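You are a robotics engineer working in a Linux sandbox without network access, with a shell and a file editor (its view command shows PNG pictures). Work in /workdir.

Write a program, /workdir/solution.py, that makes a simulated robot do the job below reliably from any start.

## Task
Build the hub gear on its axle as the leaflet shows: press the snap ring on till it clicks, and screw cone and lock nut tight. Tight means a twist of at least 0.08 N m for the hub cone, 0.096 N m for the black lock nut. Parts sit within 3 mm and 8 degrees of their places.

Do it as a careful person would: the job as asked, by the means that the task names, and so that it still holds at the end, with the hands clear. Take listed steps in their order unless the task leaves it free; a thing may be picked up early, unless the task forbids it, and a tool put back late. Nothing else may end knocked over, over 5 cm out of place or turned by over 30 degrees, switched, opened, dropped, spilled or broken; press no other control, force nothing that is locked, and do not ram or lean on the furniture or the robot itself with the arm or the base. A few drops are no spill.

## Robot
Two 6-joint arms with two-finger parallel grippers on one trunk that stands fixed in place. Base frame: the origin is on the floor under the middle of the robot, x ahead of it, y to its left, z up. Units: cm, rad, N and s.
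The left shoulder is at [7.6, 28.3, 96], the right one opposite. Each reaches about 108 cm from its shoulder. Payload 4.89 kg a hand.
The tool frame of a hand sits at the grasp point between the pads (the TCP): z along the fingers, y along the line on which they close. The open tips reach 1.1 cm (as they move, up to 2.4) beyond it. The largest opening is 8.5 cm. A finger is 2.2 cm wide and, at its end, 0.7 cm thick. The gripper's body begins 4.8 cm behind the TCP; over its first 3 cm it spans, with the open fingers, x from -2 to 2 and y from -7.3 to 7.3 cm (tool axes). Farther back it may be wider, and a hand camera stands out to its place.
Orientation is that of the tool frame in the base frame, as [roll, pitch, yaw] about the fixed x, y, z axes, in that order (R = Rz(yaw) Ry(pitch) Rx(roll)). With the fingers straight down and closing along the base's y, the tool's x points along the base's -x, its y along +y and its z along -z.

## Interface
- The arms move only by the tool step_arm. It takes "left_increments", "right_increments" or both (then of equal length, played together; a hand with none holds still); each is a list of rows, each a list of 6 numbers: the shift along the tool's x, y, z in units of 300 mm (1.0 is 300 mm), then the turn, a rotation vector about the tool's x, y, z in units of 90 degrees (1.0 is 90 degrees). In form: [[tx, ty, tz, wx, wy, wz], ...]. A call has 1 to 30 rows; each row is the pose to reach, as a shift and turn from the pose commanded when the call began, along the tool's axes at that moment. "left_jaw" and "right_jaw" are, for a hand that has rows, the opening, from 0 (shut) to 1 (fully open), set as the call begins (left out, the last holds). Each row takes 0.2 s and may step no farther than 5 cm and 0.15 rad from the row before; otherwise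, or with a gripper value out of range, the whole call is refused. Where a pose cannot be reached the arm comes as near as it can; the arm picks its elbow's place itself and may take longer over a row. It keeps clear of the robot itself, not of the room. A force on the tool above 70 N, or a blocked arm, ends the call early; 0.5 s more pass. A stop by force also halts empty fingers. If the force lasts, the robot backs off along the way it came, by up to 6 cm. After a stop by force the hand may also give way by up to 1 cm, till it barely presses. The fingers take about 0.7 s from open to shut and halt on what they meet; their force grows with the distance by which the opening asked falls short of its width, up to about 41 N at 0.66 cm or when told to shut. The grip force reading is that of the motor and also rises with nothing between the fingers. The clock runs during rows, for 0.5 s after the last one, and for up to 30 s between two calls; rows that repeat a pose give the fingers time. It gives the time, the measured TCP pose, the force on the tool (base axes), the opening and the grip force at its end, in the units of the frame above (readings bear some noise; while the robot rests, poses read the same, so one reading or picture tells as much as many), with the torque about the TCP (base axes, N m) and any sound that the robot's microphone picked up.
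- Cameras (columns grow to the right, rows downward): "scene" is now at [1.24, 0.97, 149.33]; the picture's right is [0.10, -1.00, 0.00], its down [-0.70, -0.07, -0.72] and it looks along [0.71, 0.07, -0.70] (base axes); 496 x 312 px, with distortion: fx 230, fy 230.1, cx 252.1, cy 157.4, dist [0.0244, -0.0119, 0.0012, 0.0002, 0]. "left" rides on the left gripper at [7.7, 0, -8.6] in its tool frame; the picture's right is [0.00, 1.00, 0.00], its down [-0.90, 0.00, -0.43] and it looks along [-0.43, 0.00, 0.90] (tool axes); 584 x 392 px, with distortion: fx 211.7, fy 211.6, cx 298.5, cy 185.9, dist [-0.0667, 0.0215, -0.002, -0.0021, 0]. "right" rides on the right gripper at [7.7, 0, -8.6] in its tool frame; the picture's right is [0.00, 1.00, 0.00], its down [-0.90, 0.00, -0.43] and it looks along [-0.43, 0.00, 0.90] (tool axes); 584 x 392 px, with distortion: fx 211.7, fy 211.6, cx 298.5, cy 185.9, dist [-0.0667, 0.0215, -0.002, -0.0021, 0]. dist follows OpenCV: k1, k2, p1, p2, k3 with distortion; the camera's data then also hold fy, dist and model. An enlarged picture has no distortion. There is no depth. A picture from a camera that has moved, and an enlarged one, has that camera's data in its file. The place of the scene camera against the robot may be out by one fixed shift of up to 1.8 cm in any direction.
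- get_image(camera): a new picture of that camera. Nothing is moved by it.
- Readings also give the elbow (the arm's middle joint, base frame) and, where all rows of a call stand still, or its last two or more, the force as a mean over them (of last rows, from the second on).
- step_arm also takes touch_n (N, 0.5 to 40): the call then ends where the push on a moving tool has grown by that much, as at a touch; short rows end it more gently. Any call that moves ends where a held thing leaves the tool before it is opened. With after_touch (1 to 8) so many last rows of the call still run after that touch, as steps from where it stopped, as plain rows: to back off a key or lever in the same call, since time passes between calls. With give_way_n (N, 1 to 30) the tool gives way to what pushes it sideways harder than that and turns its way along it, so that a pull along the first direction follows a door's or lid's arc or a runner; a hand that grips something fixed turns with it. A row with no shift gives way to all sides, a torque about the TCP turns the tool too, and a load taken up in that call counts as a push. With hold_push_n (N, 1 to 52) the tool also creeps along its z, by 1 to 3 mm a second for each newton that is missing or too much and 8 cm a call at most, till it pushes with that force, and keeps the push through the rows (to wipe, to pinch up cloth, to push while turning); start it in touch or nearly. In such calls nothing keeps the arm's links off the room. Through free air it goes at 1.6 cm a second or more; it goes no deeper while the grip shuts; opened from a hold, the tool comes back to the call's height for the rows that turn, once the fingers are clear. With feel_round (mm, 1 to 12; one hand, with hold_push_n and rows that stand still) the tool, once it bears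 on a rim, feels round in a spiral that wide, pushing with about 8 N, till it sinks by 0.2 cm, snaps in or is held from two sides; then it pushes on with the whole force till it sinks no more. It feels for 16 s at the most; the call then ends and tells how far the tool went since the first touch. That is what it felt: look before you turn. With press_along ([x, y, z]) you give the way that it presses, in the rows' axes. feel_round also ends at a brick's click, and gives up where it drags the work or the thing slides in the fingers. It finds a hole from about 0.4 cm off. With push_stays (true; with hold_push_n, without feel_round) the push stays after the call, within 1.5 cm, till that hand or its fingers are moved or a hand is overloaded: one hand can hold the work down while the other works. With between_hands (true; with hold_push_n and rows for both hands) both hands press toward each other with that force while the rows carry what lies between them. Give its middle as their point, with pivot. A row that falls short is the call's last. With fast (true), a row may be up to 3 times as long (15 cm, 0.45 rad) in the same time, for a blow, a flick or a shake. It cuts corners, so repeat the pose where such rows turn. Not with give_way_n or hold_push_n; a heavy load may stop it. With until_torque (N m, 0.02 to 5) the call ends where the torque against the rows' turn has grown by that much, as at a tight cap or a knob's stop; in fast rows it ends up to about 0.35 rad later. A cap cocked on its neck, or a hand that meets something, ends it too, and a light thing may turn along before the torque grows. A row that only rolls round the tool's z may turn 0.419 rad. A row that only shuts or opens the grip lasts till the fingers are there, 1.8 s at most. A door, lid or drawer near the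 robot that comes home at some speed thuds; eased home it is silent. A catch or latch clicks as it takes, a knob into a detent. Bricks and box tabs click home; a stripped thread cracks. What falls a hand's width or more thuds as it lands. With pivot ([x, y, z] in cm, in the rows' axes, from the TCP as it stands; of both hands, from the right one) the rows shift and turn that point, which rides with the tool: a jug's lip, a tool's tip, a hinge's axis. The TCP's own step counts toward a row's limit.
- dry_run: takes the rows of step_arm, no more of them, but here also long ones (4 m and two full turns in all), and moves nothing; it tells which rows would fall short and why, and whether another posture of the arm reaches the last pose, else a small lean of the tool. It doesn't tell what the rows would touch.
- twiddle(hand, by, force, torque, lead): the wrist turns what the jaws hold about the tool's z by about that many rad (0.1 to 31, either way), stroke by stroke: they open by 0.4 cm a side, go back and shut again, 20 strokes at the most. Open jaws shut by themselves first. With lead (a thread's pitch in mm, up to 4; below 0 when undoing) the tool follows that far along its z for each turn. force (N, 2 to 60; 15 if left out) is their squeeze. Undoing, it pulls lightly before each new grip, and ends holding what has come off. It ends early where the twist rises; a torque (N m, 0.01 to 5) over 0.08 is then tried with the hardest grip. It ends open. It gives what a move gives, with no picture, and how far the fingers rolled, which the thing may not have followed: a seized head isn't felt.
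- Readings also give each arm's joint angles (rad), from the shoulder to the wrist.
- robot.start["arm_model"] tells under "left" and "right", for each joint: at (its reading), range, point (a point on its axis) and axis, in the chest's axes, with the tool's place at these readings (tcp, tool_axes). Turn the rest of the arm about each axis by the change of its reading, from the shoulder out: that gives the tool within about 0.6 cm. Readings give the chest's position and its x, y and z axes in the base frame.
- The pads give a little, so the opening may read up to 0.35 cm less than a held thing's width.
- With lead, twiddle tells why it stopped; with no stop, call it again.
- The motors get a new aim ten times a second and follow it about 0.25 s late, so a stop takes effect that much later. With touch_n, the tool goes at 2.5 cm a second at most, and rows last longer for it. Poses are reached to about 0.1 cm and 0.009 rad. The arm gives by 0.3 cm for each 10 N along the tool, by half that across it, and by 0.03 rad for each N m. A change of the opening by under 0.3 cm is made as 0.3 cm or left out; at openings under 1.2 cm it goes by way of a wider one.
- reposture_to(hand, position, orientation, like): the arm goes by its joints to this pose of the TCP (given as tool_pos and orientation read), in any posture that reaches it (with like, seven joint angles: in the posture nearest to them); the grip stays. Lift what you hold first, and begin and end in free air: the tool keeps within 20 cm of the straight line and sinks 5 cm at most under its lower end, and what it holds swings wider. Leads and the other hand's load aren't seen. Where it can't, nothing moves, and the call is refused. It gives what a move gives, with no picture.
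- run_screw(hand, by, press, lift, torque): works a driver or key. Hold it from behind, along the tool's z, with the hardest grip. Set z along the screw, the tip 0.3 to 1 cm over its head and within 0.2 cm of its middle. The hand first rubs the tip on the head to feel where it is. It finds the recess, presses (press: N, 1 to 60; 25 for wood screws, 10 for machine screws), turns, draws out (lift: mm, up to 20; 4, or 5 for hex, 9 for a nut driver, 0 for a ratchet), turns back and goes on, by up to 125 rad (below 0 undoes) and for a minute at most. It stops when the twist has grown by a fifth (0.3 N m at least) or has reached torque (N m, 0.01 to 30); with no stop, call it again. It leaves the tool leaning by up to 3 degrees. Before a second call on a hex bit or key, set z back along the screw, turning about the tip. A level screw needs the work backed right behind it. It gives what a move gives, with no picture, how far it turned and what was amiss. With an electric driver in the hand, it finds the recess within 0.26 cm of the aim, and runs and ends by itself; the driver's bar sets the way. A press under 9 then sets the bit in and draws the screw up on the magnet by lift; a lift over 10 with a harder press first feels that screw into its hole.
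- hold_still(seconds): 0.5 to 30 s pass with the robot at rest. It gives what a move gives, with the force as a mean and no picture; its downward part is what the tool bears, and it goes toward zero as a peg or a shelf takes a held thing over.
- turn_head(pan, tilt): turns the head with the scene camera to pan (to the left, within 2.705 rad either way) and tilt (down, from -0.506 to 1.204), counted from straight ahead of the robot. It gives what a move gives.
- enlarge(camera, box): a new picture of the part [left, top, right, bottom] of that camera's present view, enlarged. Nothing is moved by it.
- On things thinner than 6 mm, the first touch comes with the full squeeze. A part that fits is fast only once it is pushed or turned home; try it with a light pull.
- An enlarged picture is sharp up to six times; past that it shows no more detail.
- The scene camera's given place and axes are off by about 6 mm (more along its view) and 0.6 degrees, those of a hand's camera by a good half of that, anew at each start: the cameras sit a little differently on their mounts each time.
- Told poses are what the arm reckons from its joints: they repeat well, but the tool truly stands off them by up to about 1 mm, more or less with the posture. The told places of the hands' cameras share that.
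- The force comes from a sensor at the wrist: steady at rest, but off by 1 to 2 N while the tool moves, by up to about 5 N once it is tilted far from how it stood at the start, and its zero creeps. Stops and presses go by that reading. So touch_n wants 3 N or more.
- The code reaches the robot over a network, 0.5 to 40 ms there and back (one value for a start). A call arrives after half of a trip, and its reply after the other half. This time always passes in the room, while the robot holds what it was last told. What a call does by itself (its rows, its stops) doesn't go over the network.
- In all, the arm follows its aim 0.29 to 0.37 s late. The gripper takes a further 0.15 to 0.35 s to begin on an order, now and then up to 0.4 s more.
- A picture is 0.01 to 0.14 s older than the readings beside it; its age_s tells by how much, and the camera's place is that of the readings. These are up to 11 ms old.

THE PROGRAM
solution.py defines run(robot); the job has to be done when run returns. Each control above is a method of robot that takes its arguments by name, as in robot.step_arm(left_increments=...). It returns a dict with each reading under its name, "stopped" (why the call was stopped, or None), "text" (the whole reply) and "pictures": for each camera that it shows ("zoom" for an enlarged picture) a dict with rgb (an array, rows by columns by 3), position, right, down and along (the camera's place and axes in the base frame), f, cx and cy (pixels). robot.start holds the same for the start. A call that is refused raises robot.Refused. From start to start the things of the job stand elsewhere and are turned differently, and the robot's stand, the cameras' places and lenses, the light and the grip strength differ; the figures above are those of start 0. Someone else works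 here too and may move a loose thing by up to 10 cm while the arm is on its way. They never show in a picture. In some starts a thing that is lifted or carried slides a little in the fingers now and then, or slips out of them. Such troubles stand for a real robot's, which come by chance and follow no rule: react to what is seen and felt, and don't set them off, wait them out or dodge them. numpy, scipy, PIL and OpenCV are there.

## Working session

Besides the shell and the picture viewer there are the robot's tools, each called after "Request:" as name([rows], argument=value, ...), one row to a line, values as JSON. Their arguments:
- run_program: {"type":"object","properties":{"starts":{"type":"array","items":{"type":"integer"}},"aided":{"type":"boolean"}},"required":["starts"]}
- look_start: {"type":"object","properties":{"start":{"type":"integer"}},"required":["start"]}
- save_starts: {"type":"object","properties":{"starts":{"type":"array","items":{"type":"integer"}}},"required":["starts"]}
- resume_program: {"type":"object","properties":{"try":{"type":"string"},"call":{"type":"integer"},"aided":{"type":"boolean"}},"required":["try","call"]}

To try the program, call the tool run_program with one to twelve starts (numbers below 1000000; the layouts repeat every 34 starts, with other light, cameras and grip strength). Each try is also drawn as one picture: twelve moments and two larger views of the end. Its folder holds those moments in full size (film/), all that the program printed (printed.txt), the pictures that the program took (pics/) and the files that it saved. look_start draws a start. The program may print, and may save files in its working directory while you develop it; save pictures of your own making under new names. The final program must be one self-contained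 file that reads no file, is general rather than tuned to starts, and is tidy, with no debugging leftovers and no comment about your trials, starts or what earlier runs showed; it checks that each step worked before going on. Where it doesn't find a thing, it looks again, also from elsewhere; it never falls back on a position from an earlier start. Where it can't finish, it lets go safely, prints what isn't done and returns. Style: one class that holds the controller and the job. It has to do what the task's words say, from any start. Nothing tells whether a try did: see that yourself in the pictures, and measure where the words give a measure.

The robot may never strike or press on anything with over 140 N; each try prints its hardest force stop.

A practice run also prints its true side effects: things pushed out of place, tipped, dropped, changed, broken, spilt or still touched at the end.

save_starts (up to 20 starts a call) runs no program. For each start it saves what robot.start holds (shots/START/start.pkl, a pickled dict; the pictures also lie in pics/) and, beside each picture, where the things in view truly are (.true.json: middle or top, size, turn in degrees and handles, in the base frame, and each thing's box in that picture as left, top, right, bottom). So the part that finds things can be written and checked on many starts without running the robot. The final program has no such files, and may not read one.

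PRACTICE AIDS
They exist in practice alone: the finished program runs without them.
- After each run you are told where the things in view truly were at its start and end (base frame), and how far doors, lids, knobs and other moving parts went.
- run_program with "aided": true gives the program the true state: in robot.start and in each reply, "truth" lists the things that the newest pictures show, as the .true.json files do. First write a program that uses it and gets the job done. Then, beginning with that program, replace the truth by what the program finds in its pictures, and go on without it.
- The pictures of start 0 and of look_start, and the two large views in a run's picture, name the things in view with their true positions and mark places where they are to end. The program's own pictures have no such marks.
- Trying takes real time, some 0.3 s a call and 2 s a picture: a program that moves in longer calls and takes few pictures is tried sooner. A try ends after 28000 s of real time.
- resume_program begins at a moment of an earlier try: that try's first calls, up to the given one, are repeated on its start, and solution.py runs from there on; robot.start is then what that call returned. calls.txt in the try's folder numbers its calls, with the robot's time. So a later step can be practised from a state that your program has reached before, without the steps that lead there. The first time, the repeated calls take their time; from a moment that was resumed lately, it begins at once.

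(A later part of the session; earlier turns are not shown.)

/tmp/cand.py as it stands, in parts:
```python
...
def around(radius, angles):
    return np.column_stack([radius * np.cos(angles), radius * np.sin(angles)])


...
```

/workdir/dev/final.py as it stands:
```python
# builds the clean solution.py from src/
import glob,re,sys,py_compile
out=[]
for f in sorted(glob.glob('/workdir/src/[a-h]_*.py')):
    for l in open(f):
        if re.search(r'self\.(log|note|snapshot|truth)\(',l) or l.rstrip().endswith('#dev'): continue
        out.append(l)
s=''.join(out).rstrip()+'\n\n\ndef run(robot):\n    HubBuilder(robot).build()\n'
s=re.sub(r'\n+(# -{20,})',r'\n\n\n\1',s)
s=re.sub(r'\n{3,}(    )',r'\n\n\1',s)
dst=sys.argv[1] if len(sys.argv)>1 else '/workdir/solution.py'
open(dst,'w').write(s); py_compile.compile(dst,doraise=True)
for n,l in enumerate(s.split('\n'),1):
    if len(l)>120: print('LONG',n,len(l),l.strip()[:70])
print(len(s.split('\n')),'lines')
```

```bash
cd /workdir && cat src/h_job.py | sed -n 1,330p
```

```text
    # ------------------------------------------------------------ planning a grip

    def seat_poses(self, part):
        """The poses in which a part may end."""
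        guide = self.stand if part.guide == "axle" else self.where[part.guide]
        with_carrier = part.guide == "planet carrier" or part.name == "clutch"
        yaw = yaw_of(self.where["planet carrier"] if with_carrier else self.stand)
        base = pose([*guide[:2, 3], self.stand[2, 3]], UP * yaw)
        count = part.form.fold if part.form.fold > 1 or part.name == "snap ring" else 24
        return [base @ part.seat @ pose(turn=UP * 2 * np.pi * k / count) for k in range(count)]

    def over_axle(self, T, gap):
        """A part's pose raised till its underside is that far over the axle's end."""
        return shifted(T, UP * (self.stand[2, 3] + AXLE_TOP + gap - T[2, 3]))

    def on_stand(self, T):
        x, y, z = apply(inverse(self.stand), T[:3, 3])
        return np.hypot(x, y) < 3.5 and z > 3

    def way_out(self, T, tool):
        """The shift that lifts a part clear, as nearly upward as the pads' faces allow."""
        height = self.over_axle(T, 1.5)[2, 3] - T[2, 3] if self.on_stand(T) else 3.5
        return unit(UP - tool[2, 1] * tool[:3, 1]) * height

    def let_go_height(self, tool_at_seat, boxes, points):
        """How far above its seat a part must be let go for the hand to stay clear."""
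        lowest = np.inf
        for rise in (9, 7, 5.5, 4.5, 3.5, 3, 2.5, 2.1, 1.8, 1.5, 1.3, 1.1, 0.9, 0.7, 0.55, 0.4, 0.3, 0.2, 0.1, 0):
            if self.clearance(shifted(tool_at_seat, UP * rise), boxes, points) < 0.07:
                break
            lowest = rise
        return lowest

    def best_seat(self, hand, part, grip, seats, drop_at, limit=np.inf):
        """Of (cost, seat) pairs the one that suits a grip best; the seat is None if none costs under the limit."""
        chosen = None
        for cost, seat in seats:
            put = seat @ grip
            least = self.spare(hand, put, self.over_axle(seat, 1.6) @ grip)
            cost += 0.15 * abs(self.posture(hand, put).roll) + 0.3 * max(3.0 - least, 0) + max(1.8 - least, 0)
            if least > 0.1 and cost < limit:
                drop = drop_at(tuple(put.round(3).flat))
                cost += drop * (0.5 if part.guide == "axle" else 1.5)
                if drop < 2.6 and cost < limit:
                    limit, chosen = cost, seat
        return limit, chosen

    def drops(self, part):
        """Gives let_go_height for a part as a function of the hand's pose, written as a flat tuple."""
        boxes, points = self.hand_boxes(part.width + 0.2, part.width + 0.4), self.obstacles(part.name, self.stand)
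        return cache(lambda put: self.let_go_height(np.reshape(put, (4, 4)), boxes, points))

    def tried(self, T):
        """A cost for a pose of the hand that is like those that have failed on this part."""
        return sum(max(3 - 0.4 * apart(T, failed), 0) for failed in self.missed)

    def plan(self, part, grips, seats, play=0.9):
        """The best hand and grip for a part, with the best of the seats if there are any; None if none will do.

        The fingers come down opened by play more than the grip's width."""
        lying = self.where[part.name]
        poses = [T for T in (lying, flipped(part.form, lying)) if T[2, 2] > -0.7] if part.reversible else [lying]
        points, drop_at = self.obstacles(part.name, lying), self.drops(part)
        shut = -0.2 if self.on_stand(lying) else 0.3
        boxes = {width: self.hand_boxes(width + play, width + shut) for width in {way[1] for way in grips}}
        chosen, lowest = None, np.inf
        for (cost, width, grip), T, hand in product(sorted(grips, key=lambda way: way[0]), poses, HANDS):
            take, seat = T @ grip, None
            cost += 0.3 * (hand in self.parked) + 3 * (1 + take[2, 2])
            if cost >= lowest or take[2, 2] > -0.3 or abs(take[2, 1]) > 0.6:
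                continue
            approach = [shifted(take, share * self.way_out(T, take)) for share in (0, 0.15, 0.4, 1)]
            cost += 0.15 * abs(self.posture(hand, take).roll) + self.tried(take)
            if cost >= lowest or self.tried(take) > 5 or self.spare(hand, take, approach[-1]) < 0.25:
                continue
            gap = self.clearance(take, boxes[width], points)
            cost += 5 * max(0.25 - gap, 0)
            if (gap < -0.03 or cost >= lowest
                    or not self.is_free(hand, approach, boxes[width], points, min(gap, 0.1) - 0.02)):
                continue
            if seats:
                cost, seat = self.best_seat(hand, part, grip, [(cost, S) for S in seats], drop_at, lowest)
            if cost < lowest:
                chosen, lowest = Record(hand=hand, lying=T, width=width, play=play, grip=grip, seat=seat), cost
                chosen.info = 'cost %.1f gap %.2f' % (cost, gap) + (' drop %.1f spare %.1f' % (drop_at(tuple((seat @ grip).round(3).flat)), self.spare(hand, seat @ grip, self.over_axle(seat, 1.6) @ grip)) if seats else '') #dev
        if chosen: self.log('PLAN', part.name, chosen.hand, 'lean %.0f' % (180 - np.degrees(lean_of(chosen.grip))), chosen.info)
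        return chosen

    def seat_in_reach(self, hand, wish):
        """The seat for a part as it now sits in the fingers: the one wished for, unless another suits far better."""
        load = self.held[hand]
        seats = [(min(apart(wish, T), 1.5), T) for T in self.seat_poses(load.part)]
        seat = self.best_seat(hand, load.part, inverse(load.pose), seats, self.drops(load.part))[1]
        if seat is None:
            raise RuntimeError(f"the {load.part.name} cannot be brought onto the axle in this grip")
        return seat

    # ------------------------------------------------------------ taking and fitting a part

    def take(self, part, plan):
        """Picks a part up, after a last look at it."""
        hand, form, T = plan.hand, part.form, plan.lying
        out = self.way_out(T, T @ plan.grip)
        self.missed.append(T @ plan.grip)
        above, wide = shifted(T @ plan.grip, out), min(plan.width + 2.5, OPEN)
        roomy = self.clearance(above, self.hand_boxes(wide), self.obstacles(part.name, T)) > 0.4
        self.travel(hand, above, jaw=wide if roomy else plan.width + plan.play)
        view = self.look(hand, apply(T, UP * form.height / 2), form.radius + 0.6)
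        view.screens = self.stack() if self.on_stand(T) else []
        score, T = locate([view], form, T, [0.3, 0.3, 0, 0, 0, 0.05 * bool(form.fold)])
        self.note("pre " + part.name, view, form, T, score, (T - plan.lying)[:3, 3])
        if score < 0.35 - 2 * form.wire:
            raise RuntimeError(f"the {part.name} is not where it was")
        self.where[part.name], take = T, T @ plan.grip
        self.move(hand, shifted(take, 0.75 * out), jaw=plan.width + plan.play)
        self.move(hand, take, step=0.5, touch_n=6)
        self.log("down", (inverse(take) @ self.tool(hand))[:3, 3], self.force(hand))
        if np.linalg.norm((self.tool(hand) - take)[:3, 3]) > 0.4:
            raise RuntimeError(f"something is in the way of the {part.name}")
        self.grip(hand, take, plan)
        self.log("grip", self.opening(hand), self.reading[f"{hand}_grip_force"], self.force(hand))
        if not self.squeezes(hand) or abs(self.opening(hand) - plan.width) > 0.3:
            raise RuntimeError(f"the {part.name} is not gripped as meant")
        self.held[hand] = Record(part=part, width=plan.width, pose=inverse(self.tool(hand)) @ T)
        self.way = [self.where.pop(part.name)]
        self.move(hand, shifted(take, out), step=0.8)
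        self.see_held(hand)
        self.missed.pop()

    def grip(self, hand, take, plan):
        """Shuts the fingers. On the bare board they are pressed down, or their rounded tips ride over a thin part."""
        height = self.height_of(take, self.hand_boxes(plan.width))
        if height > 0.12:
            self.set_jaw(hand, plan.width - 0.45)
            if self.squeezes(hand):
                self.set_jaw(hand, 0)
            return
        for depth in (0.13, 0.65, 0.35, 0.13):
            self.move(hand, shifted(take, UP * 0.5), jaw=plan.width + plan.play)
            self.move(hand, shifted(take, -UP * (height + depth)), step=0.3)
            self.set_jaw(hand, plan.width - 0.45)
            self.log("pinch", depth, self.opening(hand), self.reading[f"{hand}_grip_force"], self.force(hand))
            self.move(hand, shifted(take, UP * 0.15), step=0.3)
            if self.squeezes(hand):
                return

    def stack(self, without=None):
        """The shapes and poses of the axle and what is on it."""
        return [(AXLE, self.stand)] * (without != "axle") + [(PART[name].form, self.where[name])
                                                             for name in self.built if name != without]

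    def squeezes(self, hand):
        return self.reading[f"{hand}_grip_force"] > 6

    def holds(self, hand):
        load = self.held[hand]
        return bool(load) and self.squeezes(hand) and self.opening(hand) > 0.5 * load.width

    def see_held(self, hand):
        """Sees how a part sits between the pads, where it may have slid and tipped."""
        load = self.held[hand]
        if not self.holds(hand):
            raise RuntimeError(f"the {load.part.name} slipped out of the fingers")
        form, tool = load.part.form, self.tool(hand)
        view = self.look(hand, apply(tool @ load.pose, UP * form.height / 2), form.radius + 0.5)
        view.camera = facing(0) @ inverse(tool) @ view.camera
        guess, slack = facing(0) @ load.pose, [0.3, 0.3, 0.2, 0.03, 0.1, 0.1 * bool(form.fold)]
        starts = [guess @ pose(turn=UP * turn) for turn in ((0, -0.13, 0.13) if form.fold > 1 else (0,))]
        score, T = best(locate([view], form, start, [0.3, 0.3, 0.02, 0, 0, slack[5]], 0.25) for start in starts)
        if not form.wire:
            score, T = settle([view], form, T, slack)
        slid = best(locate([view], form, nudge(start, [0, 0, z, 0, tip, 0], form.height / 2), slack, 0.6)
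                    for start in (starts if score < 0.45 else [T])
                    for z, tip in product((-0.3, 0, 0.3), np.arange(-2, 3) * 0.15))
        if slid[0] > score + 0.1 + form.wire:
            score, T = slid
        T = kept_in_range(view, form, T, guess)
        self.note("held " + load.part.name, view, form, T, score, (T - guess)[:3, 3], np.degrees(turn_of(T @ inverse(guess))), self.truth(load.part))
        if score < 0.3:
            raise RuntimeError(f"the {load.part.name} sits badly in the fingers")
        load.pose = inverse(facing(0)) @ T

    def see_guide(self, hand, seat):
        """Looks past a held part at what it is to go onto, and notes where that stands."""
        load = self.held[hand]
        guide = load.part.guide
        form, T = (AXLE, self.stand) if guide == "axle" else (PART[guide].form, self.where[guide])
        middle = apply(T, UP * (form.height - 1.0))
        above = self.over_axle(seat, 1.6) @ inverse(load.pose)
        points, boxes = self.obstacles(near=seat), self.hand_boxes(self.opening(hand), load=load)
        choices = [(-9.0, above)]
        for distance in (0, 1.5, 3, 4.5, 6):
            for offset in around(distance, np.arange(12 if distance else 1) * np.pi / 6):
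                goal = shifted(above, [*offset, 0])
                if self.spare(hand, goal) < 0.3 or not self.is_free(hand, [goal], boxes, points, 0.5):
                    continue
                camera = self.camera_pose(hand, goal)
                trial = Record(f=100.0, centre=np.array([130.0, 85.0]), size=np.array([260, 170]), camera=camera,
                               blind=np.zeros((170, 260), np.uint8), screens=[(load.part.form, goal @ load.pose)])
                blind_fingers(trial, goal, self.opening(hand))
                relative = inverse(camera) @ T
                share = len(outline(trial, form, relative)[0]) / len(seen_edges(form, inverse(relative)[:3, 3]))
                slant = np.arccos(unit(camera[:3, 3] - middle)[2])
                choices.append((4 * share - abs(slant - 0.3) - 0.03 * distance, goal))
        self.travel(hand, best(choices)[1])
        self.see_held(hand)
        view = self.look(hand, middle, max(form.radius + 0.6, 1.8))
        view.screens = self.stack(guide) + [(load.part.form, self.tool(hand) @ load.pose)]
        yaws = (0, -0.15, 0.15) if form.fold else (0,)
        score, found = best(locate([view], form, T @ pose(turn=UP * yaw), [0.2, 0.2, 0.03, 0, 0, 0.1 * bool(form.fold)])
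                            for yaw in yaws)
        self.note("guide " + guide, view, form, found, score, (found - T)[:3, 3], np.degrees(yaw_of(inverse(T) @ found)))
        if score < 0.3:
            raise RuntimeError(f"the {guide} is not where it was")
        found[2, 3] = T[2, 3]
        if guide == "axle":
            self.stand = found
        else:
            self.where[guide] = found

    def rise(self, hand, seat):
        """How far a held part is above its seat."""
        return (self.tool(hand) @ self.held[hand].pose - seat)[2, 3]

    def sink(self, hand, seat, start, end, ledges, **options):
        """Lowers a held part between two heights over its seat, slowly where it may catch."""
        heights = [start]
        while heights[-1] > end:
            nearest = min(abs(heights[-1] - ledge - 0.1) for ledge in (*ledges, end))
            heights.append(max(heights[-1] - (0.15 if nearest < 0.45 else 0.45), end))
        rows = [shifted(seat, UP * height) @ inverse(self.held[hand].pose) for height in heights]
        return self.follow(hand, self.line(hand, self.aim[hand], rows[0], 0.5) + rows, **options)

    def fit_on(self, hand, seat):
        """Lowers a held part as far as the fingers can follow it; gives its seat."""
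        part = self.held[hand].part
        top = AXLE_TOP - part.seat[2, 3]
        on_axle = part.form.tubes[0, 0] < 0.6 and not part.seat[:2, 3].any()
        ledges = [height for height in (top * on_axle, part.catch) if height]
        offsets = (0, 0), (0, 0), (0, 0), (0.13, 0), (-0.13, 0), (0, 0), (0, 0.13), (0, -0.13)
        for attempt, offset in enumerate(offsets):
            if attempt in (0, 2, 5):
                seat = self.seat_in_reach(hand, seat)
                self.see_guide(hand, seat)
                seat = self.seat_in_reach(hand, seat)
                self.move(hand, self.over_axle(seat, 1.2) @ inverse(self.held[hand].pose))
                drop = self.drops(part)(tuple((seat @ inverse(self.held[hand].pose)).round(3).flat)) + 0.04
            aim = shifted(seat, [*offset, 0])
            self.sink(hand, aim, self.rise(hand, seat), drop, ledges, touch_n=6)
            self.log("  sunk", self.rise(hand, seat), drop, ledges, (self.tool(hand) @ self.held[hand].pose - aim)[:2, 3], self.force(hand), self.truth(part))
            before = np.inf
            while drop + 0.15 < self.rise(hand, seat) < before - 0.2:
                before = self.rise(hand, seat)
                self.sink(hand, aim, before, drop, [*ledges, before], touch_n=10, give_way_n=3)
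                self.log("  pushed", self.rise(hand, seat), (self.tool(hand) @ self.held[hand].pose - aim)[:2, 3], self.force(hand), self.truth(part))
            if not self.holds(hand):
                raise RuntimeError(f"the {part.name} slipped out of the fingers")
            if self.rise(hand, seat) < max(drop + 0.2, min(ledges) - 0.3):
                return seat
            self.note("stuck", self.look(hand, (self.tool(hand) @ self.held[hand].pose)[:3, 3], 3), part.form, self.tool(hand) @ self.held[hand].pose, 0)
            lift = top + 1.6 - self.rise(hand, seat) if attempt in (1, 4, 7) else 0.6
            self.move(hand, shifted(self.aim[hand], UP * lift), step=0.8)
        raise RuntimeError(f"the {part.name} does not go on")

    def let_go(self, hand, lift):
        """Opens the fingers a little and draws them straight up."""
        self.set_jaw(hand, self.opening(hand) + 0.45)
        self.held[hand] = None
        self.move(hand, shifted(self.aim[hand], UP * lift), step=1.2)

    def way_off_axle(self, hand):
        return max(self.stand[2, 3] + AXLE_TOP + 4.0 - self.aim[hand][2, 3], 0.5)

    def lying_aslant(self, views, part, seat):
        """The best (match, pose) for a part that has caught on something and leans over its seat."""
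        form, slack = part.form, [0.3, 0.3, 0.4, 0.15, 0.15, 0.2]
        tilts = np.vstack([around(tilt, np.arange(count) * 2 * np.pi / count) for tilt, count in ((0.2, 8), (0.45, 12))])
        fits = [locate(views, form, nudge(seat, [0, 0, z, x, y, 0]), slack, 1.5)
                for (x, y), z in product(tilts, (0.3, 0.9, 1.6))]
        fits = [settle(views, form, T @ spin, slack, reaches=WIDE)
                for (_, T), spin in product(ranked(fits)[:4], spins(form, max(24 // max(form.fold, 1), 3)))]
        return best([(0.0, seat), *(pair for pair in fits if not self.is_another(part, pair[1]))])

    def is_seated(self, hand, part, seat, play):
        """Looks from two sides whether a part sits level on the axle, at most by play above its seat."""
        self.where[part.name] = shifted(seat, UP * max(self.where.get(part.name, seat)[2, 3] - seat[2, 3], 0))
        form, middle = part.form, apply(seat, UP * part.form.height)
        side, views = np.arctan2(*(self.camera_pose(hand, self.aim[hand])[:2, 3] - middle[:2])[::-1]), []
        side = np.pi + np.clip(wrap(side - np.pi), -1.0, 1.0)
        for x, y in (around(0.3, [side + 0.5])[0], around(0.75, [side - 0.5])[0]):
            self.view_from(hand, middle, [x, y, 1], 15)
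            views.append(self.look(hand, middle, form.radius + 1.0))
            views[-1].screens = self.stack(part.name)
        keyed, enough = form.fold in (1, 4) and not form.wire, SEATED_MATCH.get(part.name, 0.38)
        score, T = best(locate(views, form, seat @ spin, [0.2, 0.2, 0.1, 0, 0, 0.2 * bool(form.fold)])
                        for spin in spins(form, 48 // form.fold if keyed else 1 if form.wire else 6))
        fits = [locate(views, form, shifted(seat, UP * z) @ spin, [0.3, 0.3, 0.4, 0.15, 0.15, 0.2],
                       0.4 if score > enough else 3.0) for z, spin in product((0, 0.3, 0.6, 1.0, 1.6), spins(form, 3))]
        amiss = best([(score + 0.1 + form.wire, None), *(pair for pair in fits if not self.is_another(part, pair[1]))])
        if amiss[1] is not None:
            score, T = amiss
        if amiss[1] is not None or score < enough:
            aslant = self.lying_aslant(views, part, seat)
            self.log("aslant", score, aslant[0])
            if aslant[0] > max(score + 0.05, 0.55):
                score, T = aslant
        for view in views: self.note("after " + part.name, view, form, T, score, (T - seat)[:3, 3], np.degrees(turn_of(inverse(seat) @ T)), self.truth(part))
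        if score < enough:
            del self.where[part.name]
            return False
        self.where[part.name], miss = T, (T - seat)[:3, 3]
        askew = keyed and abs(wrap(yaw_of(inverse(seat) @ T), 2 * np.pi / form.fold)) > 0.11
        return np.hypot(*miss[:2]) < 0.3 and -0.4 < miss[2] < play and lean_of(T) < 0.12 and not askew

    def free_spots(self, radius):
        """Spots on the board with room for a part of this radius, or with the most room that there is."""
        spots = grid(-10.5, 4.2, -29, 28, 1.0)
        room = np.minimum(cKDTree(apply(inverse(self.board), self.obstacles())[:, :2]).query(spots)[0], 4.5)
        order = np.argsort(spots[:, 0] + 0.1 * np.abs(spots[:, 1]) - 8 * room)
        return spots[order][room[order] > min(radius + 0.5, room.max() - 0.7)][:60:4]

    def put_aside(self, hand, on_peg):
        """Sets a held part down as upright as it can: a thin one on its peg if allowed, else on the board."""
        load, points, boxes = self.held[hand], self.obstacles(), self.hand_boxes(self.opening(hand) + 0.5)
        form, spots = load.part.form, self.free_spots(load.part.form.radius)
        tools = [facing(*np.radians(angles)) for angles in product(range(-180, 180, 30), range(-85, 61, 5))]
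        turns = [T @ load.pose for T in sorted(tools, key=lambda T: lean_of(T @ load.pose) - 0.1 * lean_of(T))]
        places = [placed(turn, load.part.home[:3, 3]) for turn in turns
                  if on_peg and load.part.low < 0 and lean_of(turn) < 0.08]
        places += [set_down(form, placed(turn, [*spot, 0])) for turn, spot in product(turns, spots)]
```

```bash
cd /workdir && cat src/h_job.py | sed -n 330,600p
```

```text
        places += [set_down(form, placed(turn, [*spot, 0])) for turn, spot in product(turns, spots)]
        for place in places:
            goal = self.board @ place @ inverse(load.pose)
            near, above = shifted(goal, UP * 0.7), shifted(goal, UP * 3.5)
            if self.spare(hand, goal, above) > 0.5 and self.is_free(hand, [near, above], boxes, points, 0.1):
                self.log('ASIDE', place[:3, 3], np.degrees(lean_of(place)), np.degrees(lean_of(goal)))
                self.travel(hand, above)
                drop = self.let_go_height(goal, boxes, points) + 0.03
                self.move(hand, shifted(goal, UP * drop), step=0.5, touch_n=6)
                self.where[load.part.name] = self.board @ place
                self.way = [self.board @ place]
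                return self.let_go(hand, 4.0)
        raise RuntimeError(f"there is no room to set the {load.part.name} down")

    def pushes(self, part, points):
        """The level shifts that would bring a part to a freer spot, each with what it gains.

        At the leaflet's foot that is toward one of its ends."""
        T = self.where[part.name]
        hull, spot, found = apply(T, part.form.hull), self.spot_of(part, T), []
        others = [apply(at, PART[name].form.hull) for name, at in self.where.items() if name != part.name]
        trees = cKDTree(points[points[:, 2] > hull[:, 2].min() + 0.3]), cKDTree(np.vstack(others))
        shifts = [(-x / 3, x, y) for x, y in around(3, np.arange(12) * np.pi / 6)]
        if within(spot - self.leaflet[:2, 3], LEAFLET_AREA, 5.0):
            shifts += [(0.3 * min(abs(spot[1] + y - self.leaflet[1, 3]), 24.5) - 0.08 * abs(y), 0, y)
                       for y in np.arange(-25.5, 26, 1.5) if abs(y) > 2]
        for gain, x, y in shifts:
            by, end = self.board[:3, :3] @ [x, y, 0], spot + [x, y]
            room = np.array([[tree.query(hull + way * unit(by))[0].min() for tree in trees]
                             for way in np.arange(0, np.hypot(x, y) + 0.1, 0.75)])
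            if ((room > np.minimum(room[0] - 0.15, 0.5)).all() and within(end, BENCH_AREA, -part.form.radius)
                    and ground(end) <= ground(spot) and not within(end - self.leaflet[:2, 3], LEAFLET_AREA)):
                found.append((gain + min(room[-1, 0], 3), by))
        return found

    def touching_poses(self, part, points, boxes):
        """Poses in which the shut fingertips reach well into the place of a part, each as low as it can be."""
        hull = np.vstack([apply(self.where[part.name], part.form.hull * [share, share, 1]) for share in (1, 0.3)])
        middle, bottom, top = hull.mean(0), hull[:, 2].min(), hull[:, 2].max()
        overlap, close = min(0.3, 0.4 * (top - bottom)), points[np.linalg.norm(points - middle, axis=1) < 4]
        heights = np.arange(max(bottom + overlap - 0.02, middle[2] - 0.4), top - overlap, 0.15)[:8]
        places = [[*middle[:2], z] + x * self.board[:3, 0] for z, x in product(heights, (0, 0.2, -0.2))]
        for tool in pushing_poses():
            for T in (shifted(tool, place) for place in places):
                if self.clearance(T, boxes, close) > 0.05 and gap_to(boxes, apply(inverse(T), hull)) < -overlap:
                    yield (T - tool)[2, 3] - heights[0], T
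                    break

    def plan_push(self, part):
        """The best hand, pose and shift to push a part with the shut fingertips."""
        T = self.where[part.name]
        hull, points, boxes = apply(T, part.form.hull), self.obstacles(part.name, T), self.hand_boxes(0)
        pushes, choices = self.pushes(part, points), []
        for hand, (raised, tool) in product(HANDS, self.touching_poses(part, points, boxes)):
            if self.spare(hand, tool) > 0.3 and self.is_free(hand, [tool], boxes, points, 0.05):
                ease = 2 * lean_of(tool) - 3 * raised - self.tried(tool)
                choices += [(gain + ease + abs(unit(by) @ tool[:3, 1]), (hand, tool, by)) for gain, by in pushes]
        for _, (hand, tool, by) in ranked(choices):
            start = tool
            while gap_to(boxes, apply(inverse(start), np.vstack([hull, hull - 1.5 * UP]))) < 0.2:
                start = shifted(start, -0.3 * unit(by))
            steps = by + 3 * UP, *np.linspace(by, 0, int(np.linalg.norm(by)) + 1), 3 * UP
            poses = [shifted(start, step) for step in steps]
            if self.spare(hand, *poses) > 0.3 and self.is_free(hand, poses, boxes, points, 0):
                self.missed.append(tool)
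                return hand, start, by
        raise RuntimeError(f"the {part.name} lies out of reach")

    def push_clear(self, part):
        """Pushes a part that cannot be gripped to a freer spot."""
        T, (hand, start, by) = self.where[part.name], self.plan_push(part)
        self.log("PUSH", hand, 180 - np.degrees(lean_of(start)), by @ self.board[:3, :3])
        self.travel(hand, shifted(start, 3 * UP), jaw=0.01)
        self.move(hand, start, step=0.5, touch_n=6)
        self.move(hand, shifted(self.aim[hand], by), step=0.3, touch_n=7)
        self.where[part.name], self.way = shifted(T, (self.tool(hand) - start)[:3, 3] - 0.3 * unit(by)), [T]
        self.move(hand, shifted(self.aim[hand], 3 * UP - 0.6 * unit(by)), step=0.8)

    def move_aside(self, part):
        """Brings a part that lies awkwardly to where it can be gripped better."""
        grips = rough_grips(part)
        plan = self.plan(part, grips, []) or self.plan(part, grips, [], play=0.45)
        if not plan:
            return self.push_clear(part)
        self.take(part, plan)
        self.put_aside(plan.hand, on_peg=np.linalg.norm((plan.lying - self.board @ part.home)[:3, 3]) > 0.3)

    def mount_part(self, part, again):
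        """Takes a part from where it lies to its seat and checks it there."""
        play = 0.9 if part.name in TWIST else 0.28
        if again > 1:
            self.find_stand()
        last = self.where.get(part.name, self.stand @ part.seat)
        if again and self.on_stand(last):
            seat = min(self.seat_poses(part), key=lambda T: apart(T, last))
            if self.is_seated(self.nearest_hand(seat[:3, 3]), part, seat, play):
                return
        if (again or part.name in LOOSE) and not self.on_stand(self.where.get(part.name, self.stand)):
            self.find(part)
        if len(self.missed) > 1:
            self.find_neighbours(part)
        plan = self.plan(part, all_turns(fitting_grips(part), part.flats), self.seat_poses(part))
        if not plan:
            self.move_aside(part)
            raise RuntimeError(f"the {part.name} could not be taken to the axle as it lay")
        self.take(part, plan)
        seat = self.fit_on(plan.hand, plan.seat)
        self.let_go(plan.hand, self.way_off_axle(plan.hand))
        if not self.is_seated(plan.hand, part, seat, play):
            raise RuntimeError(f"the {part.name} does not sit right")

    # ------------------------------------------------------------ snap ring and threads

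    def turn_over(self, part):
        """Takes a part whose two faces look alike off the axle and lays it down with the other one up."""
        self.move_aside(part)
        self.find(part)
        self.where[part.name] = max(self.where[part.name], flipped(part.form, self.where[part.name]), key=lean_of)
        self.move_aside(Record(**{**vars(part), "reversible": False}))

    def press_snap_ring(self, part, again):
        """Presses on the ring with both fingertips till it is heard to snap, which it does only right way up."""
        if again % 3 == 2 and self.on_stand(self.where.get(part.name, self.stand)):
            self.turn_over(part)
        if again:
            self.mount_part(part, again)
        ring, opening = self.where[part.name], 3.5
        top, points, boxes = apply(ring, UP * part.form.height), self.obstacles(near=ring), self.hand_boxes(opening)
        choices = []
        for hand, lean, heading in product(HANDS, SMALL_LEANS, np.radians(np.arange(-90, 91, 15))):
            T = pose(top) @ facing(heading, lean) @ pose([-PAD * min(lean / 0.06, 1), 0, -tip_reach(opening)])
            if (self.spare(hand, T, shifted(T, UP * 4)) > 0.2
                    and self.is_free(hand, [shifted(T, UP)], boxes, points, 0.1)):
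                turn = abs(wrap(self.posture(hand, T).roll - again, np.pi))
                choices.append((-lean - 0.01 * (turn + (hand in self.parked)), (hand, T)))
        if not choices:
            raise RuntimeError("the snap ring is out of reach")
        hand, T = best(choices)[1]
        self.travel(hand, shifted(T, UP * 4), jaw=opening)
        self.move(hand, shifted(T, UP * 0.5))
        self.move(hand, shifted(T, UP * -0.3), step=0.2, touch_n=6)
        self.log("touch", (self.tool(hand) - T)[:3, 3], self.force(hand), self.sounds)
        for force in (36, 52):
            if "snap" not in self.sounds:
                self.follow(hand, [self.aim[hand]] * 4, hold_push_n=force, press_along=(-UP @ T[:3, :3]).tolist())
                self.log("press", force, (self.tool(hand) - T)[:3, 3], self.force(hand), self.opening(hand), self.sounds)
        self.move(hand, shifted(T, UP * 4), jaw=opening + 0.6)
        if "snap" not in self.sounds:
            raise RuntimeError("the snap ring did not click")

    def turning_pose(self, part):
        """The hand that can turn a nut on the axle, its pose at the start of a stroke and the stroke's angle."""
        nut = self.where[part.name]
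        points, boxes = self.obstacles(part.name, nut), self.hand_boxes(part.width + 0.9)
        for lean in SMALL_LEANS:
            stroke, choices = np.pi if lean < 0.08 else np.pi / 3, []
            for hand, k in product(HANDS, range(6)):
                down = facing(yaw_of(nut) + k * np.pi / 3) @ pose([0, 0, -tip_reach(part.width)])
                tips = nut[:3, 3] + UP * (part.low + 0.08 + 0.8 * lean)
                start = pose(tips, lean * np.cross(self.posture(hand, shifted(down, tips)).outward, UP)) @ down
                poses = [start @ pose(turn=UP * stroke * share) for share in np.linspace(0, 1, 13)]
                if (self.spare(hand, *poses, shifted(start, UP * 2.2)) > 0.15
                        and self.is_free(hand, poses, boxes, points, 0)):
                    choices.append((-abs(self.posture(hand, poses[6]).roll) - (hand in self.parked), (hand, start)))
            if choices:
                return (*best(choices)[1], stroke)
        raise RuntimeError(f"the {part.name} is out of reach")

    def run_down(self, part):
        """Turns a nut down its thread, stroke by stroke, till it meets resistance at its seat."""
        hand, start, stroke = self.turning_pose(part)
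        nut = self.where[part.name]
        left = nut[2, 3] - (self.stand @ part.seat)[2, 3]
        self.travel(hand, shifted(start, UP * 2.2), jaw=part.width + 1.0)
        angle, sunk, stops = 0.0, 0.0, 0
        while stops < (1 if sunk > left - 0.15 else 3) and sunk < left + 0.3:
            self.move(hand, shifted(start, -UP * min(sunk, left)) @ pose(turn=UP * wrap(angle, np.pi / 3)), step=0.6)
            reply = self.order("twiddle", hand=hand, by=stroke, lead=10 * PITCH, torque=0.08)
            self.aim[hand], self.aim_weight[hand] = self.tool(hand), 1
            angle += reply["fingers rolled"]
            if reply["stopped"]: self.log("twiddled", angle, left, (self.tool(hand) - start)[:3, 3], wrap(yaw_of(inverse(start) @ self.tool(hand)) - angle, np.pi / 3), self.force(hand), self.opening(hand))
            sunk, stops = angle * PITCH / 2 / np.pi, stops + 1 if reply["stopped"] else 0
        self.move(hand, shifted(self.aim[hand], UP * self.way_off_axle(hand)), step=0.6, jaw=part.width + 1.0)
        if not self.is_seated(hand, part, pose(nut[:3, 3] - UP * left, UP * (yaw_of(nut) - angle)), 0.2):
            raise RuntimeError(f"the {part.name} does not run down its thread")

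    def twist(self, hand):
        """The torque about the upright that the wrist feels, as a mean of several readings."""
        readings = [dict(self.reading)] + [self.order("hold_still", seconds=0.5) for _ in range(2)]
        return np.mean([reading[f"{hand}_wrist_torque"][2] for reading in readings])

    def screw(self, part, again):
        """Runs a nut down, then turns it on in small steps till it holds well over the twist asked for."""
        if again:
            self.mount_part(part, again)
        self.run_down(part)
        hand, start, _ = self.turning_pose(part)
        self.travel(hand, shifted(start, UP * 2.2), jaw=part.width + 1.0)
        self.move(hand, start, step=0.6)
        rest, twist = self.twist(hand), 0.0
        self.set_jaw(hand, 0)
        self.log('gripped', rest, self.reading[f"{hand}_wrist_torque"][2], self.opening(hand))
        for angle in np.arange(1, 11) * 0.025:
            if twist < 1.6 * TWIST[part.name]:
                self.follow(hand, [start @ pose(turn=UP * angle)])
                twist = self.twist(hand) - rest
                self.log('step', angle, twist, self.force(hand), self.opening(hand))
        self.set_jaw(hand, part.width + 1.0)
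        self.move(hand, shifted(self.aim[hand], UP * self.way_off_axle(hand)), step=0.6)
        if twist < 1.25 * TWIST[part.name]:
            raise RuntimeError(f"the {part.name} is not tight")

    # ------------------------------------------------------------ the job

    def recover(self):
        """Frees and lifts the hands after a step went wrong; a part that is still held is set down."""
        for hand in set(HANDS) - self.parked:
            load, tool = self.held[hand], self.tool(hand)
            lift = self.way_off_axle(hand) if self.on_stand(tool) else max(self.board[2, 3] + 7 - tool[2, 3], 0.5)
            if self.holds(hand):
                self.move(hand, shifted(tool, UP * lift), step=0.8)
                self.put_aside(hand, on_peg=True)
                continue
            if load:
                self.way.append(tool)
                if np.hypot(*(tool - self.stand)[:2, 3]) > 5:
                    self.where[load.part.name] = self.way[0]
            self.let_go(hand, lift)

    def persist(self, step, part):
        """Does a step, and begins it anew from a safe state if it goes wrong."""
        self.missed, self.way, self.blocked = [], [], []
        for again in range(TRIES):
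            try:
                if again:
                    self.recover()
                return step(part, again)
            except (RuntimeError, ValueError) as trouble:
                print(f"{part.name}: {trouble}")
                self.log("TROUBLE", trouble, "" if isinstance(trouble, RuntimeError) else traceback.format_exc())
        raise RuntimeError(f"the {part.name} could not be fitted")

    def withdraw(self):
        """Takes both hands clear; what one still holds is first lowered till it touches down."""
        for hand in HANDS:
            with suppress(RuntimeError):
                if self.holds(hand):
                    self.move(hand, placed(self.aim[hand], [*self.aim[hand][:2, 3], BENCH_HEIGHT]), step=0.5, touch_n=6)
                    self.let_go(hand, self.way_off_axle(hand))
                self.park(hand)

    def build(self):
        try:
            self.take_stock(self.map_bench())
            for part in PARTS:
                self.snapshot(part.name)
                self.persist(self.mount_part, part)
                if part.name == "snap ring":
                    self.persist(self.press_snap_ring, part)
                if part.name in TWIST:
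                    self.persist(self.screw, part)
                self.built.append(part.name)
            print("The hub is built.")
        except (RuntimeError, ValueError) as trouble:
            print(f"Stopped: {trouble}. Not done: {', '.join(p.name for p in PARTS if p.name not in self.built)}.")
            with suppress(RuntimeError, ValueError):
                if any(self.held.values()):
                    self.recover()
        self.withdraw()
```

```bash
cd /workdir && python3 - <<'E'
p='src/h_job.py'; s=open(p).read()
s=s.replace("""        tilts = np.vstack([around(tilt, np.arange(count) * 2 * np.pi / count) for tilt, count in ((0.2, 8), (0.45, 12))])
""","""        tilts = np.vstack([around(0.2, np.arange(8) * np.pi / 4), around(0.45, np.arange(12) * np.pi / 6)])
""")
open(p,'w').write(s)
E
python3 dev/final.py /tmp/cand.py; grep -nE 'self\.(log|note|snapshot|truth)|#dev|traceback|pickle|open\(' /tmp/cand.py; cat runs/030_start150/printed.txt; wc -l runs/030_start150/calls.txt; grep -n twiddle runs/030_start150/calls.txt | cut -c1-220 | head -50
```

```text
1976 lines
hub cone: the hub cone does not run down its thread
hub cone: the hub cone is not tight
The hub is built.
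688 runs/030_start150/calls.txt
456:456 1036.6 s twiddle
459:459 1053.3 s twiddle
462:462 1070.1 s twiddle
465:465 1091.4 s twiddle
467:467 1105.5 s twiddle
469:469 1119.5 s twiddle
483:483 1158.6 s twiddle
486:486 1174.9 s twiddle
489:489 1191.4 s twiddle
492:492 1207.9 s twiddle
495:495 1225.0 s twiddle
498:498 1241.6 s twiddle
501:501 1268.5 s twiddle
557:557 1356.3 s twiddle
560:560 1379.8 s twiddle
625:625 1508.7 s twiddle
628:628 1524.9 s twiddle
631:631 1541.3 s twiddle
634:634 1557.5 s twiddle
637:637 1574.3 s twiddle
640:640 1590.6 s twiddle
643:643 1607.4 s twiddle
646:646 1623.6 s twiddle
649:649 1639.9 s twiddle
652:652 1656.1 s twiddle
655:655 1672.4 s twiddle
658:658 1696.0 s twiddle
```

```bash
cd /workdir && cat src/g_sight.py | sed -n 1,110p
```

```text
    # ------------------------------------------------------------ looking

    def camera_pose(self, hand, T):
        return T @ self.mount[hand] @ self.fix[hand]

    def enlarged(self, camera, where, point, radius):
        """An enlarged view, by a camera at that pose, of what lies within radius of a point."""
        lens = self.robot.start["pictures"][camera]
        size = np.array(lens["rgb"].shape[1::-1], float)
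        x, y, depth = apply(inverse(where), point)
        flat = np.array([x, y]) / depth
        half = size / 2 * np.clip(2 * lens["f"] * radius * (1 + 0.6 * flat @ flat) / depth / size[1], 1 / 6, 1)
        middle = lens["f"] * flat * (1 + lens["dist"][0] * min(flat @ flat, 1)) + [lens["cx"], lens["cy"]]
        middle = np.clip(middle, half, size - half)
        box = np.rint([*(middle - half), *(middle + half)]).astype(int).tolist()
        picture = self.order("enlarge", camera=camera, box=box)["pictures"]["zoom"]
        return make_view(picture, self.fix[camera], self.offset[camera])

    def look(self, hand, point, radius):
        view = self.enlarged(hand, self.camera_pose(hand, self.tool(hand)), point, radius)
        blind_fingers(view, self.tool(hand), self.opening(hand))
        return view

    def find_board(self, pan, tilt):
        """Finds the board and its leaflet roughly, with the head's camera, whose own height may be well off."""
        self.order("turn_head", pan=pan, tilt=tilt)
        picture = self.order("get_image", camera="scene")["pictures"]["scene"]
        view = make_view(picture, self.fix["scene"], self.offset["scene"])
        height, slack = BENCH_HEIGHT + BOARD_THICKNESS, [5, 5, 2, 0.02, 0.02, 0.1]
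        hits = [hit for x, y in grid(55, 111, -56, 56, 14.1) for yaw in np.radians(np.arange(-33, 34, 3))
                for z in (-1.6, 0, 1.6) for hit in slide(view, BOARD, pose([x, y, height + z], UP * yaw), 20)]
        rough, board = best(settle([view], BOARD, T, slack, reaches=WIDE) for _, T in ranked(hits)[:30])
        view = self.enlarged("scene", view.camera, apply(board, [6, 0, 8]), 30)
        fine, board = settle([view], BOARD, board, slack, reaches=WIDE)
        leaflet = best(settle([view], LEAFLET, board @ pose([0, y, 0]), [2, 5, 0.5, 0, 0, 0.05], reaches=WIDE)
                       for y in range(-12, 13))[1]
        self.log("board", rough, fine, board[:3, 3], np.degrees(yaw_of(board)), (inverse(board) @ leaflet)[:3, 3])
        if rough + fine < 1.2:
            raise RuntimeError("the board with the kit is not in sight")
        self.board = self.stand = pose([*board[:2, 3], height], UP * yaw_of(board))
        self.leaflet = pose([0, (inverse(board) @ leaflet)[1, 3], 0])

    def close_in(self, hand):
        """Corrects the board's pose by the parts on their pegs, seen from well above."""
        side = np.sign(self.arm[hand].base[1])
        for x, distance in ((-6, 34), (-9, 38), (-3, 31)):
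            point = apply(self.board, [x, 19 * side, 0])
            self.view_from(hand, point, UP - 0.25 * self.board[:3, 0], distance, yaw_of(self.board))
            view = self.look(hand, point, 13)
            score, board = 0, self.board
            for span in (7, 2):
                score, board = best(locate([view], PEGGED, pose(point, UP * yaw) @ shifted(board, -point),
                                           [2, 2, 1, 0, 0, 0.05], span) for yaw in np.linspace(-0.06, 0.06, 7))
            self.note("close", view, PEGGED, board, score, (inverse(self.board) @ board)[:3, 3])
            if score > 0.4:
                self.board = self.stand = board
                return
        raise RuntimeError("the parts are not on their pegs")

    def map_bench(self):
        """Finds the board, with the head turned another way each time that it goes wrong; gives views of it."""
        for pan, tilt in ((self.reading["head pan, tilt"][0], 0.7), (0.1, 0.6), (-0.1, 0.8), (0.35, 0.7), (-0.35, 0.7)):
            for hand in HANDS:
                self.park(hand)
            try:
                self.find_board(pan, tilt)
                return self.set_cameras()
            except (RuntimeError, ValueError) as trouble:
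                print(f"board: {trouble}")
        raise RuntimeError("the kit is not to be found")

    def set_cameras(self):
        """Finds the board exactly and sets both hand cameras by it; gives their views."""
        self.close_in("right")
        views = self.survey("right")
        self.board = self.stand = self.calibrate("right", views)
        more = self.survey("left")
        self.offset["left"] = (self.board - self.calibrate("left", more))[:3, 3]
        self.aim["left"] = shifted(self.aim["left"], self.offset["left"])
        for view in more:
            view.camera = shifted(view.camera, self.offset["left"])
        self.find_leaflet(views + more)
        return views + more

    def find_leaflet(self, views):
        """Corrects the leaflet's pose by its lower edges and the frame that is printed along them."""
        rough = self.board @ self.leaflet
        edges = apply(rough, LEAFLET_FOOT.edges[:, :3])
        views = [view for view in views if in_sight(view, project(view, edges)).mean() > 0.15]
        score, T = best(settle(views, LEAFLET_FOOT, rough @ pose([x, y, 0]), [1, 1, 0, 0, 0, 0.03], reaches=(16, *WIDE))
                        for x, y in grid(0, 0.8, -0.9, 0.5, 0.5))
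        self.log("leaflet", score, len(views), (inverse(self.board) @ T)[:2, 3], yaw_of(inverse(self.board) @ T))
        if score > 0.3:
            self.leaflet = inverse(self.board) @ T

    def view_from(self, hand, point, toward, distance, heading=None, lean=None):
        """Moves an empty hand so that its camera sees a point from about that direction and distance."""
        points, boxes, now = self.obstacles(), self.hand_boxes(OPEN, 3.0), self.tool(hand)
        roll = self.posture(hand, now).roll
        inward = unit((self.arm[hand].base - point) * [1, 1, 0])
        choices = []
        for turn in np.radians(np.arange(-180, 180, 20)):
            for tilt in (-0.4, -0.2, 0, 0.2, 0.4, 0.6):
                T = facing(turn, -tilt)
                camera = self.camera_pose(hand, T)
                for farther, aslant in ((0, 0), (4, 0), (0, 0.25), (9, 0), (4, 0.25), (4, 0.5), (9, 0.5), (14, 0.3)):
                    direction = unit(unit(toward) + aslant * inward)
                    x, y, depth = -direction @ camera[:3, :3]
                    if abs(x) > 0.5 * depth or not -0.6 * depth < y < (0.3 * depth - 0.8 * abs(x)):
                        continue
```

```bash
cd /workdir && python3 dev/final.py && cp solution.py final_031.py
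```

```text
1976 lines
```

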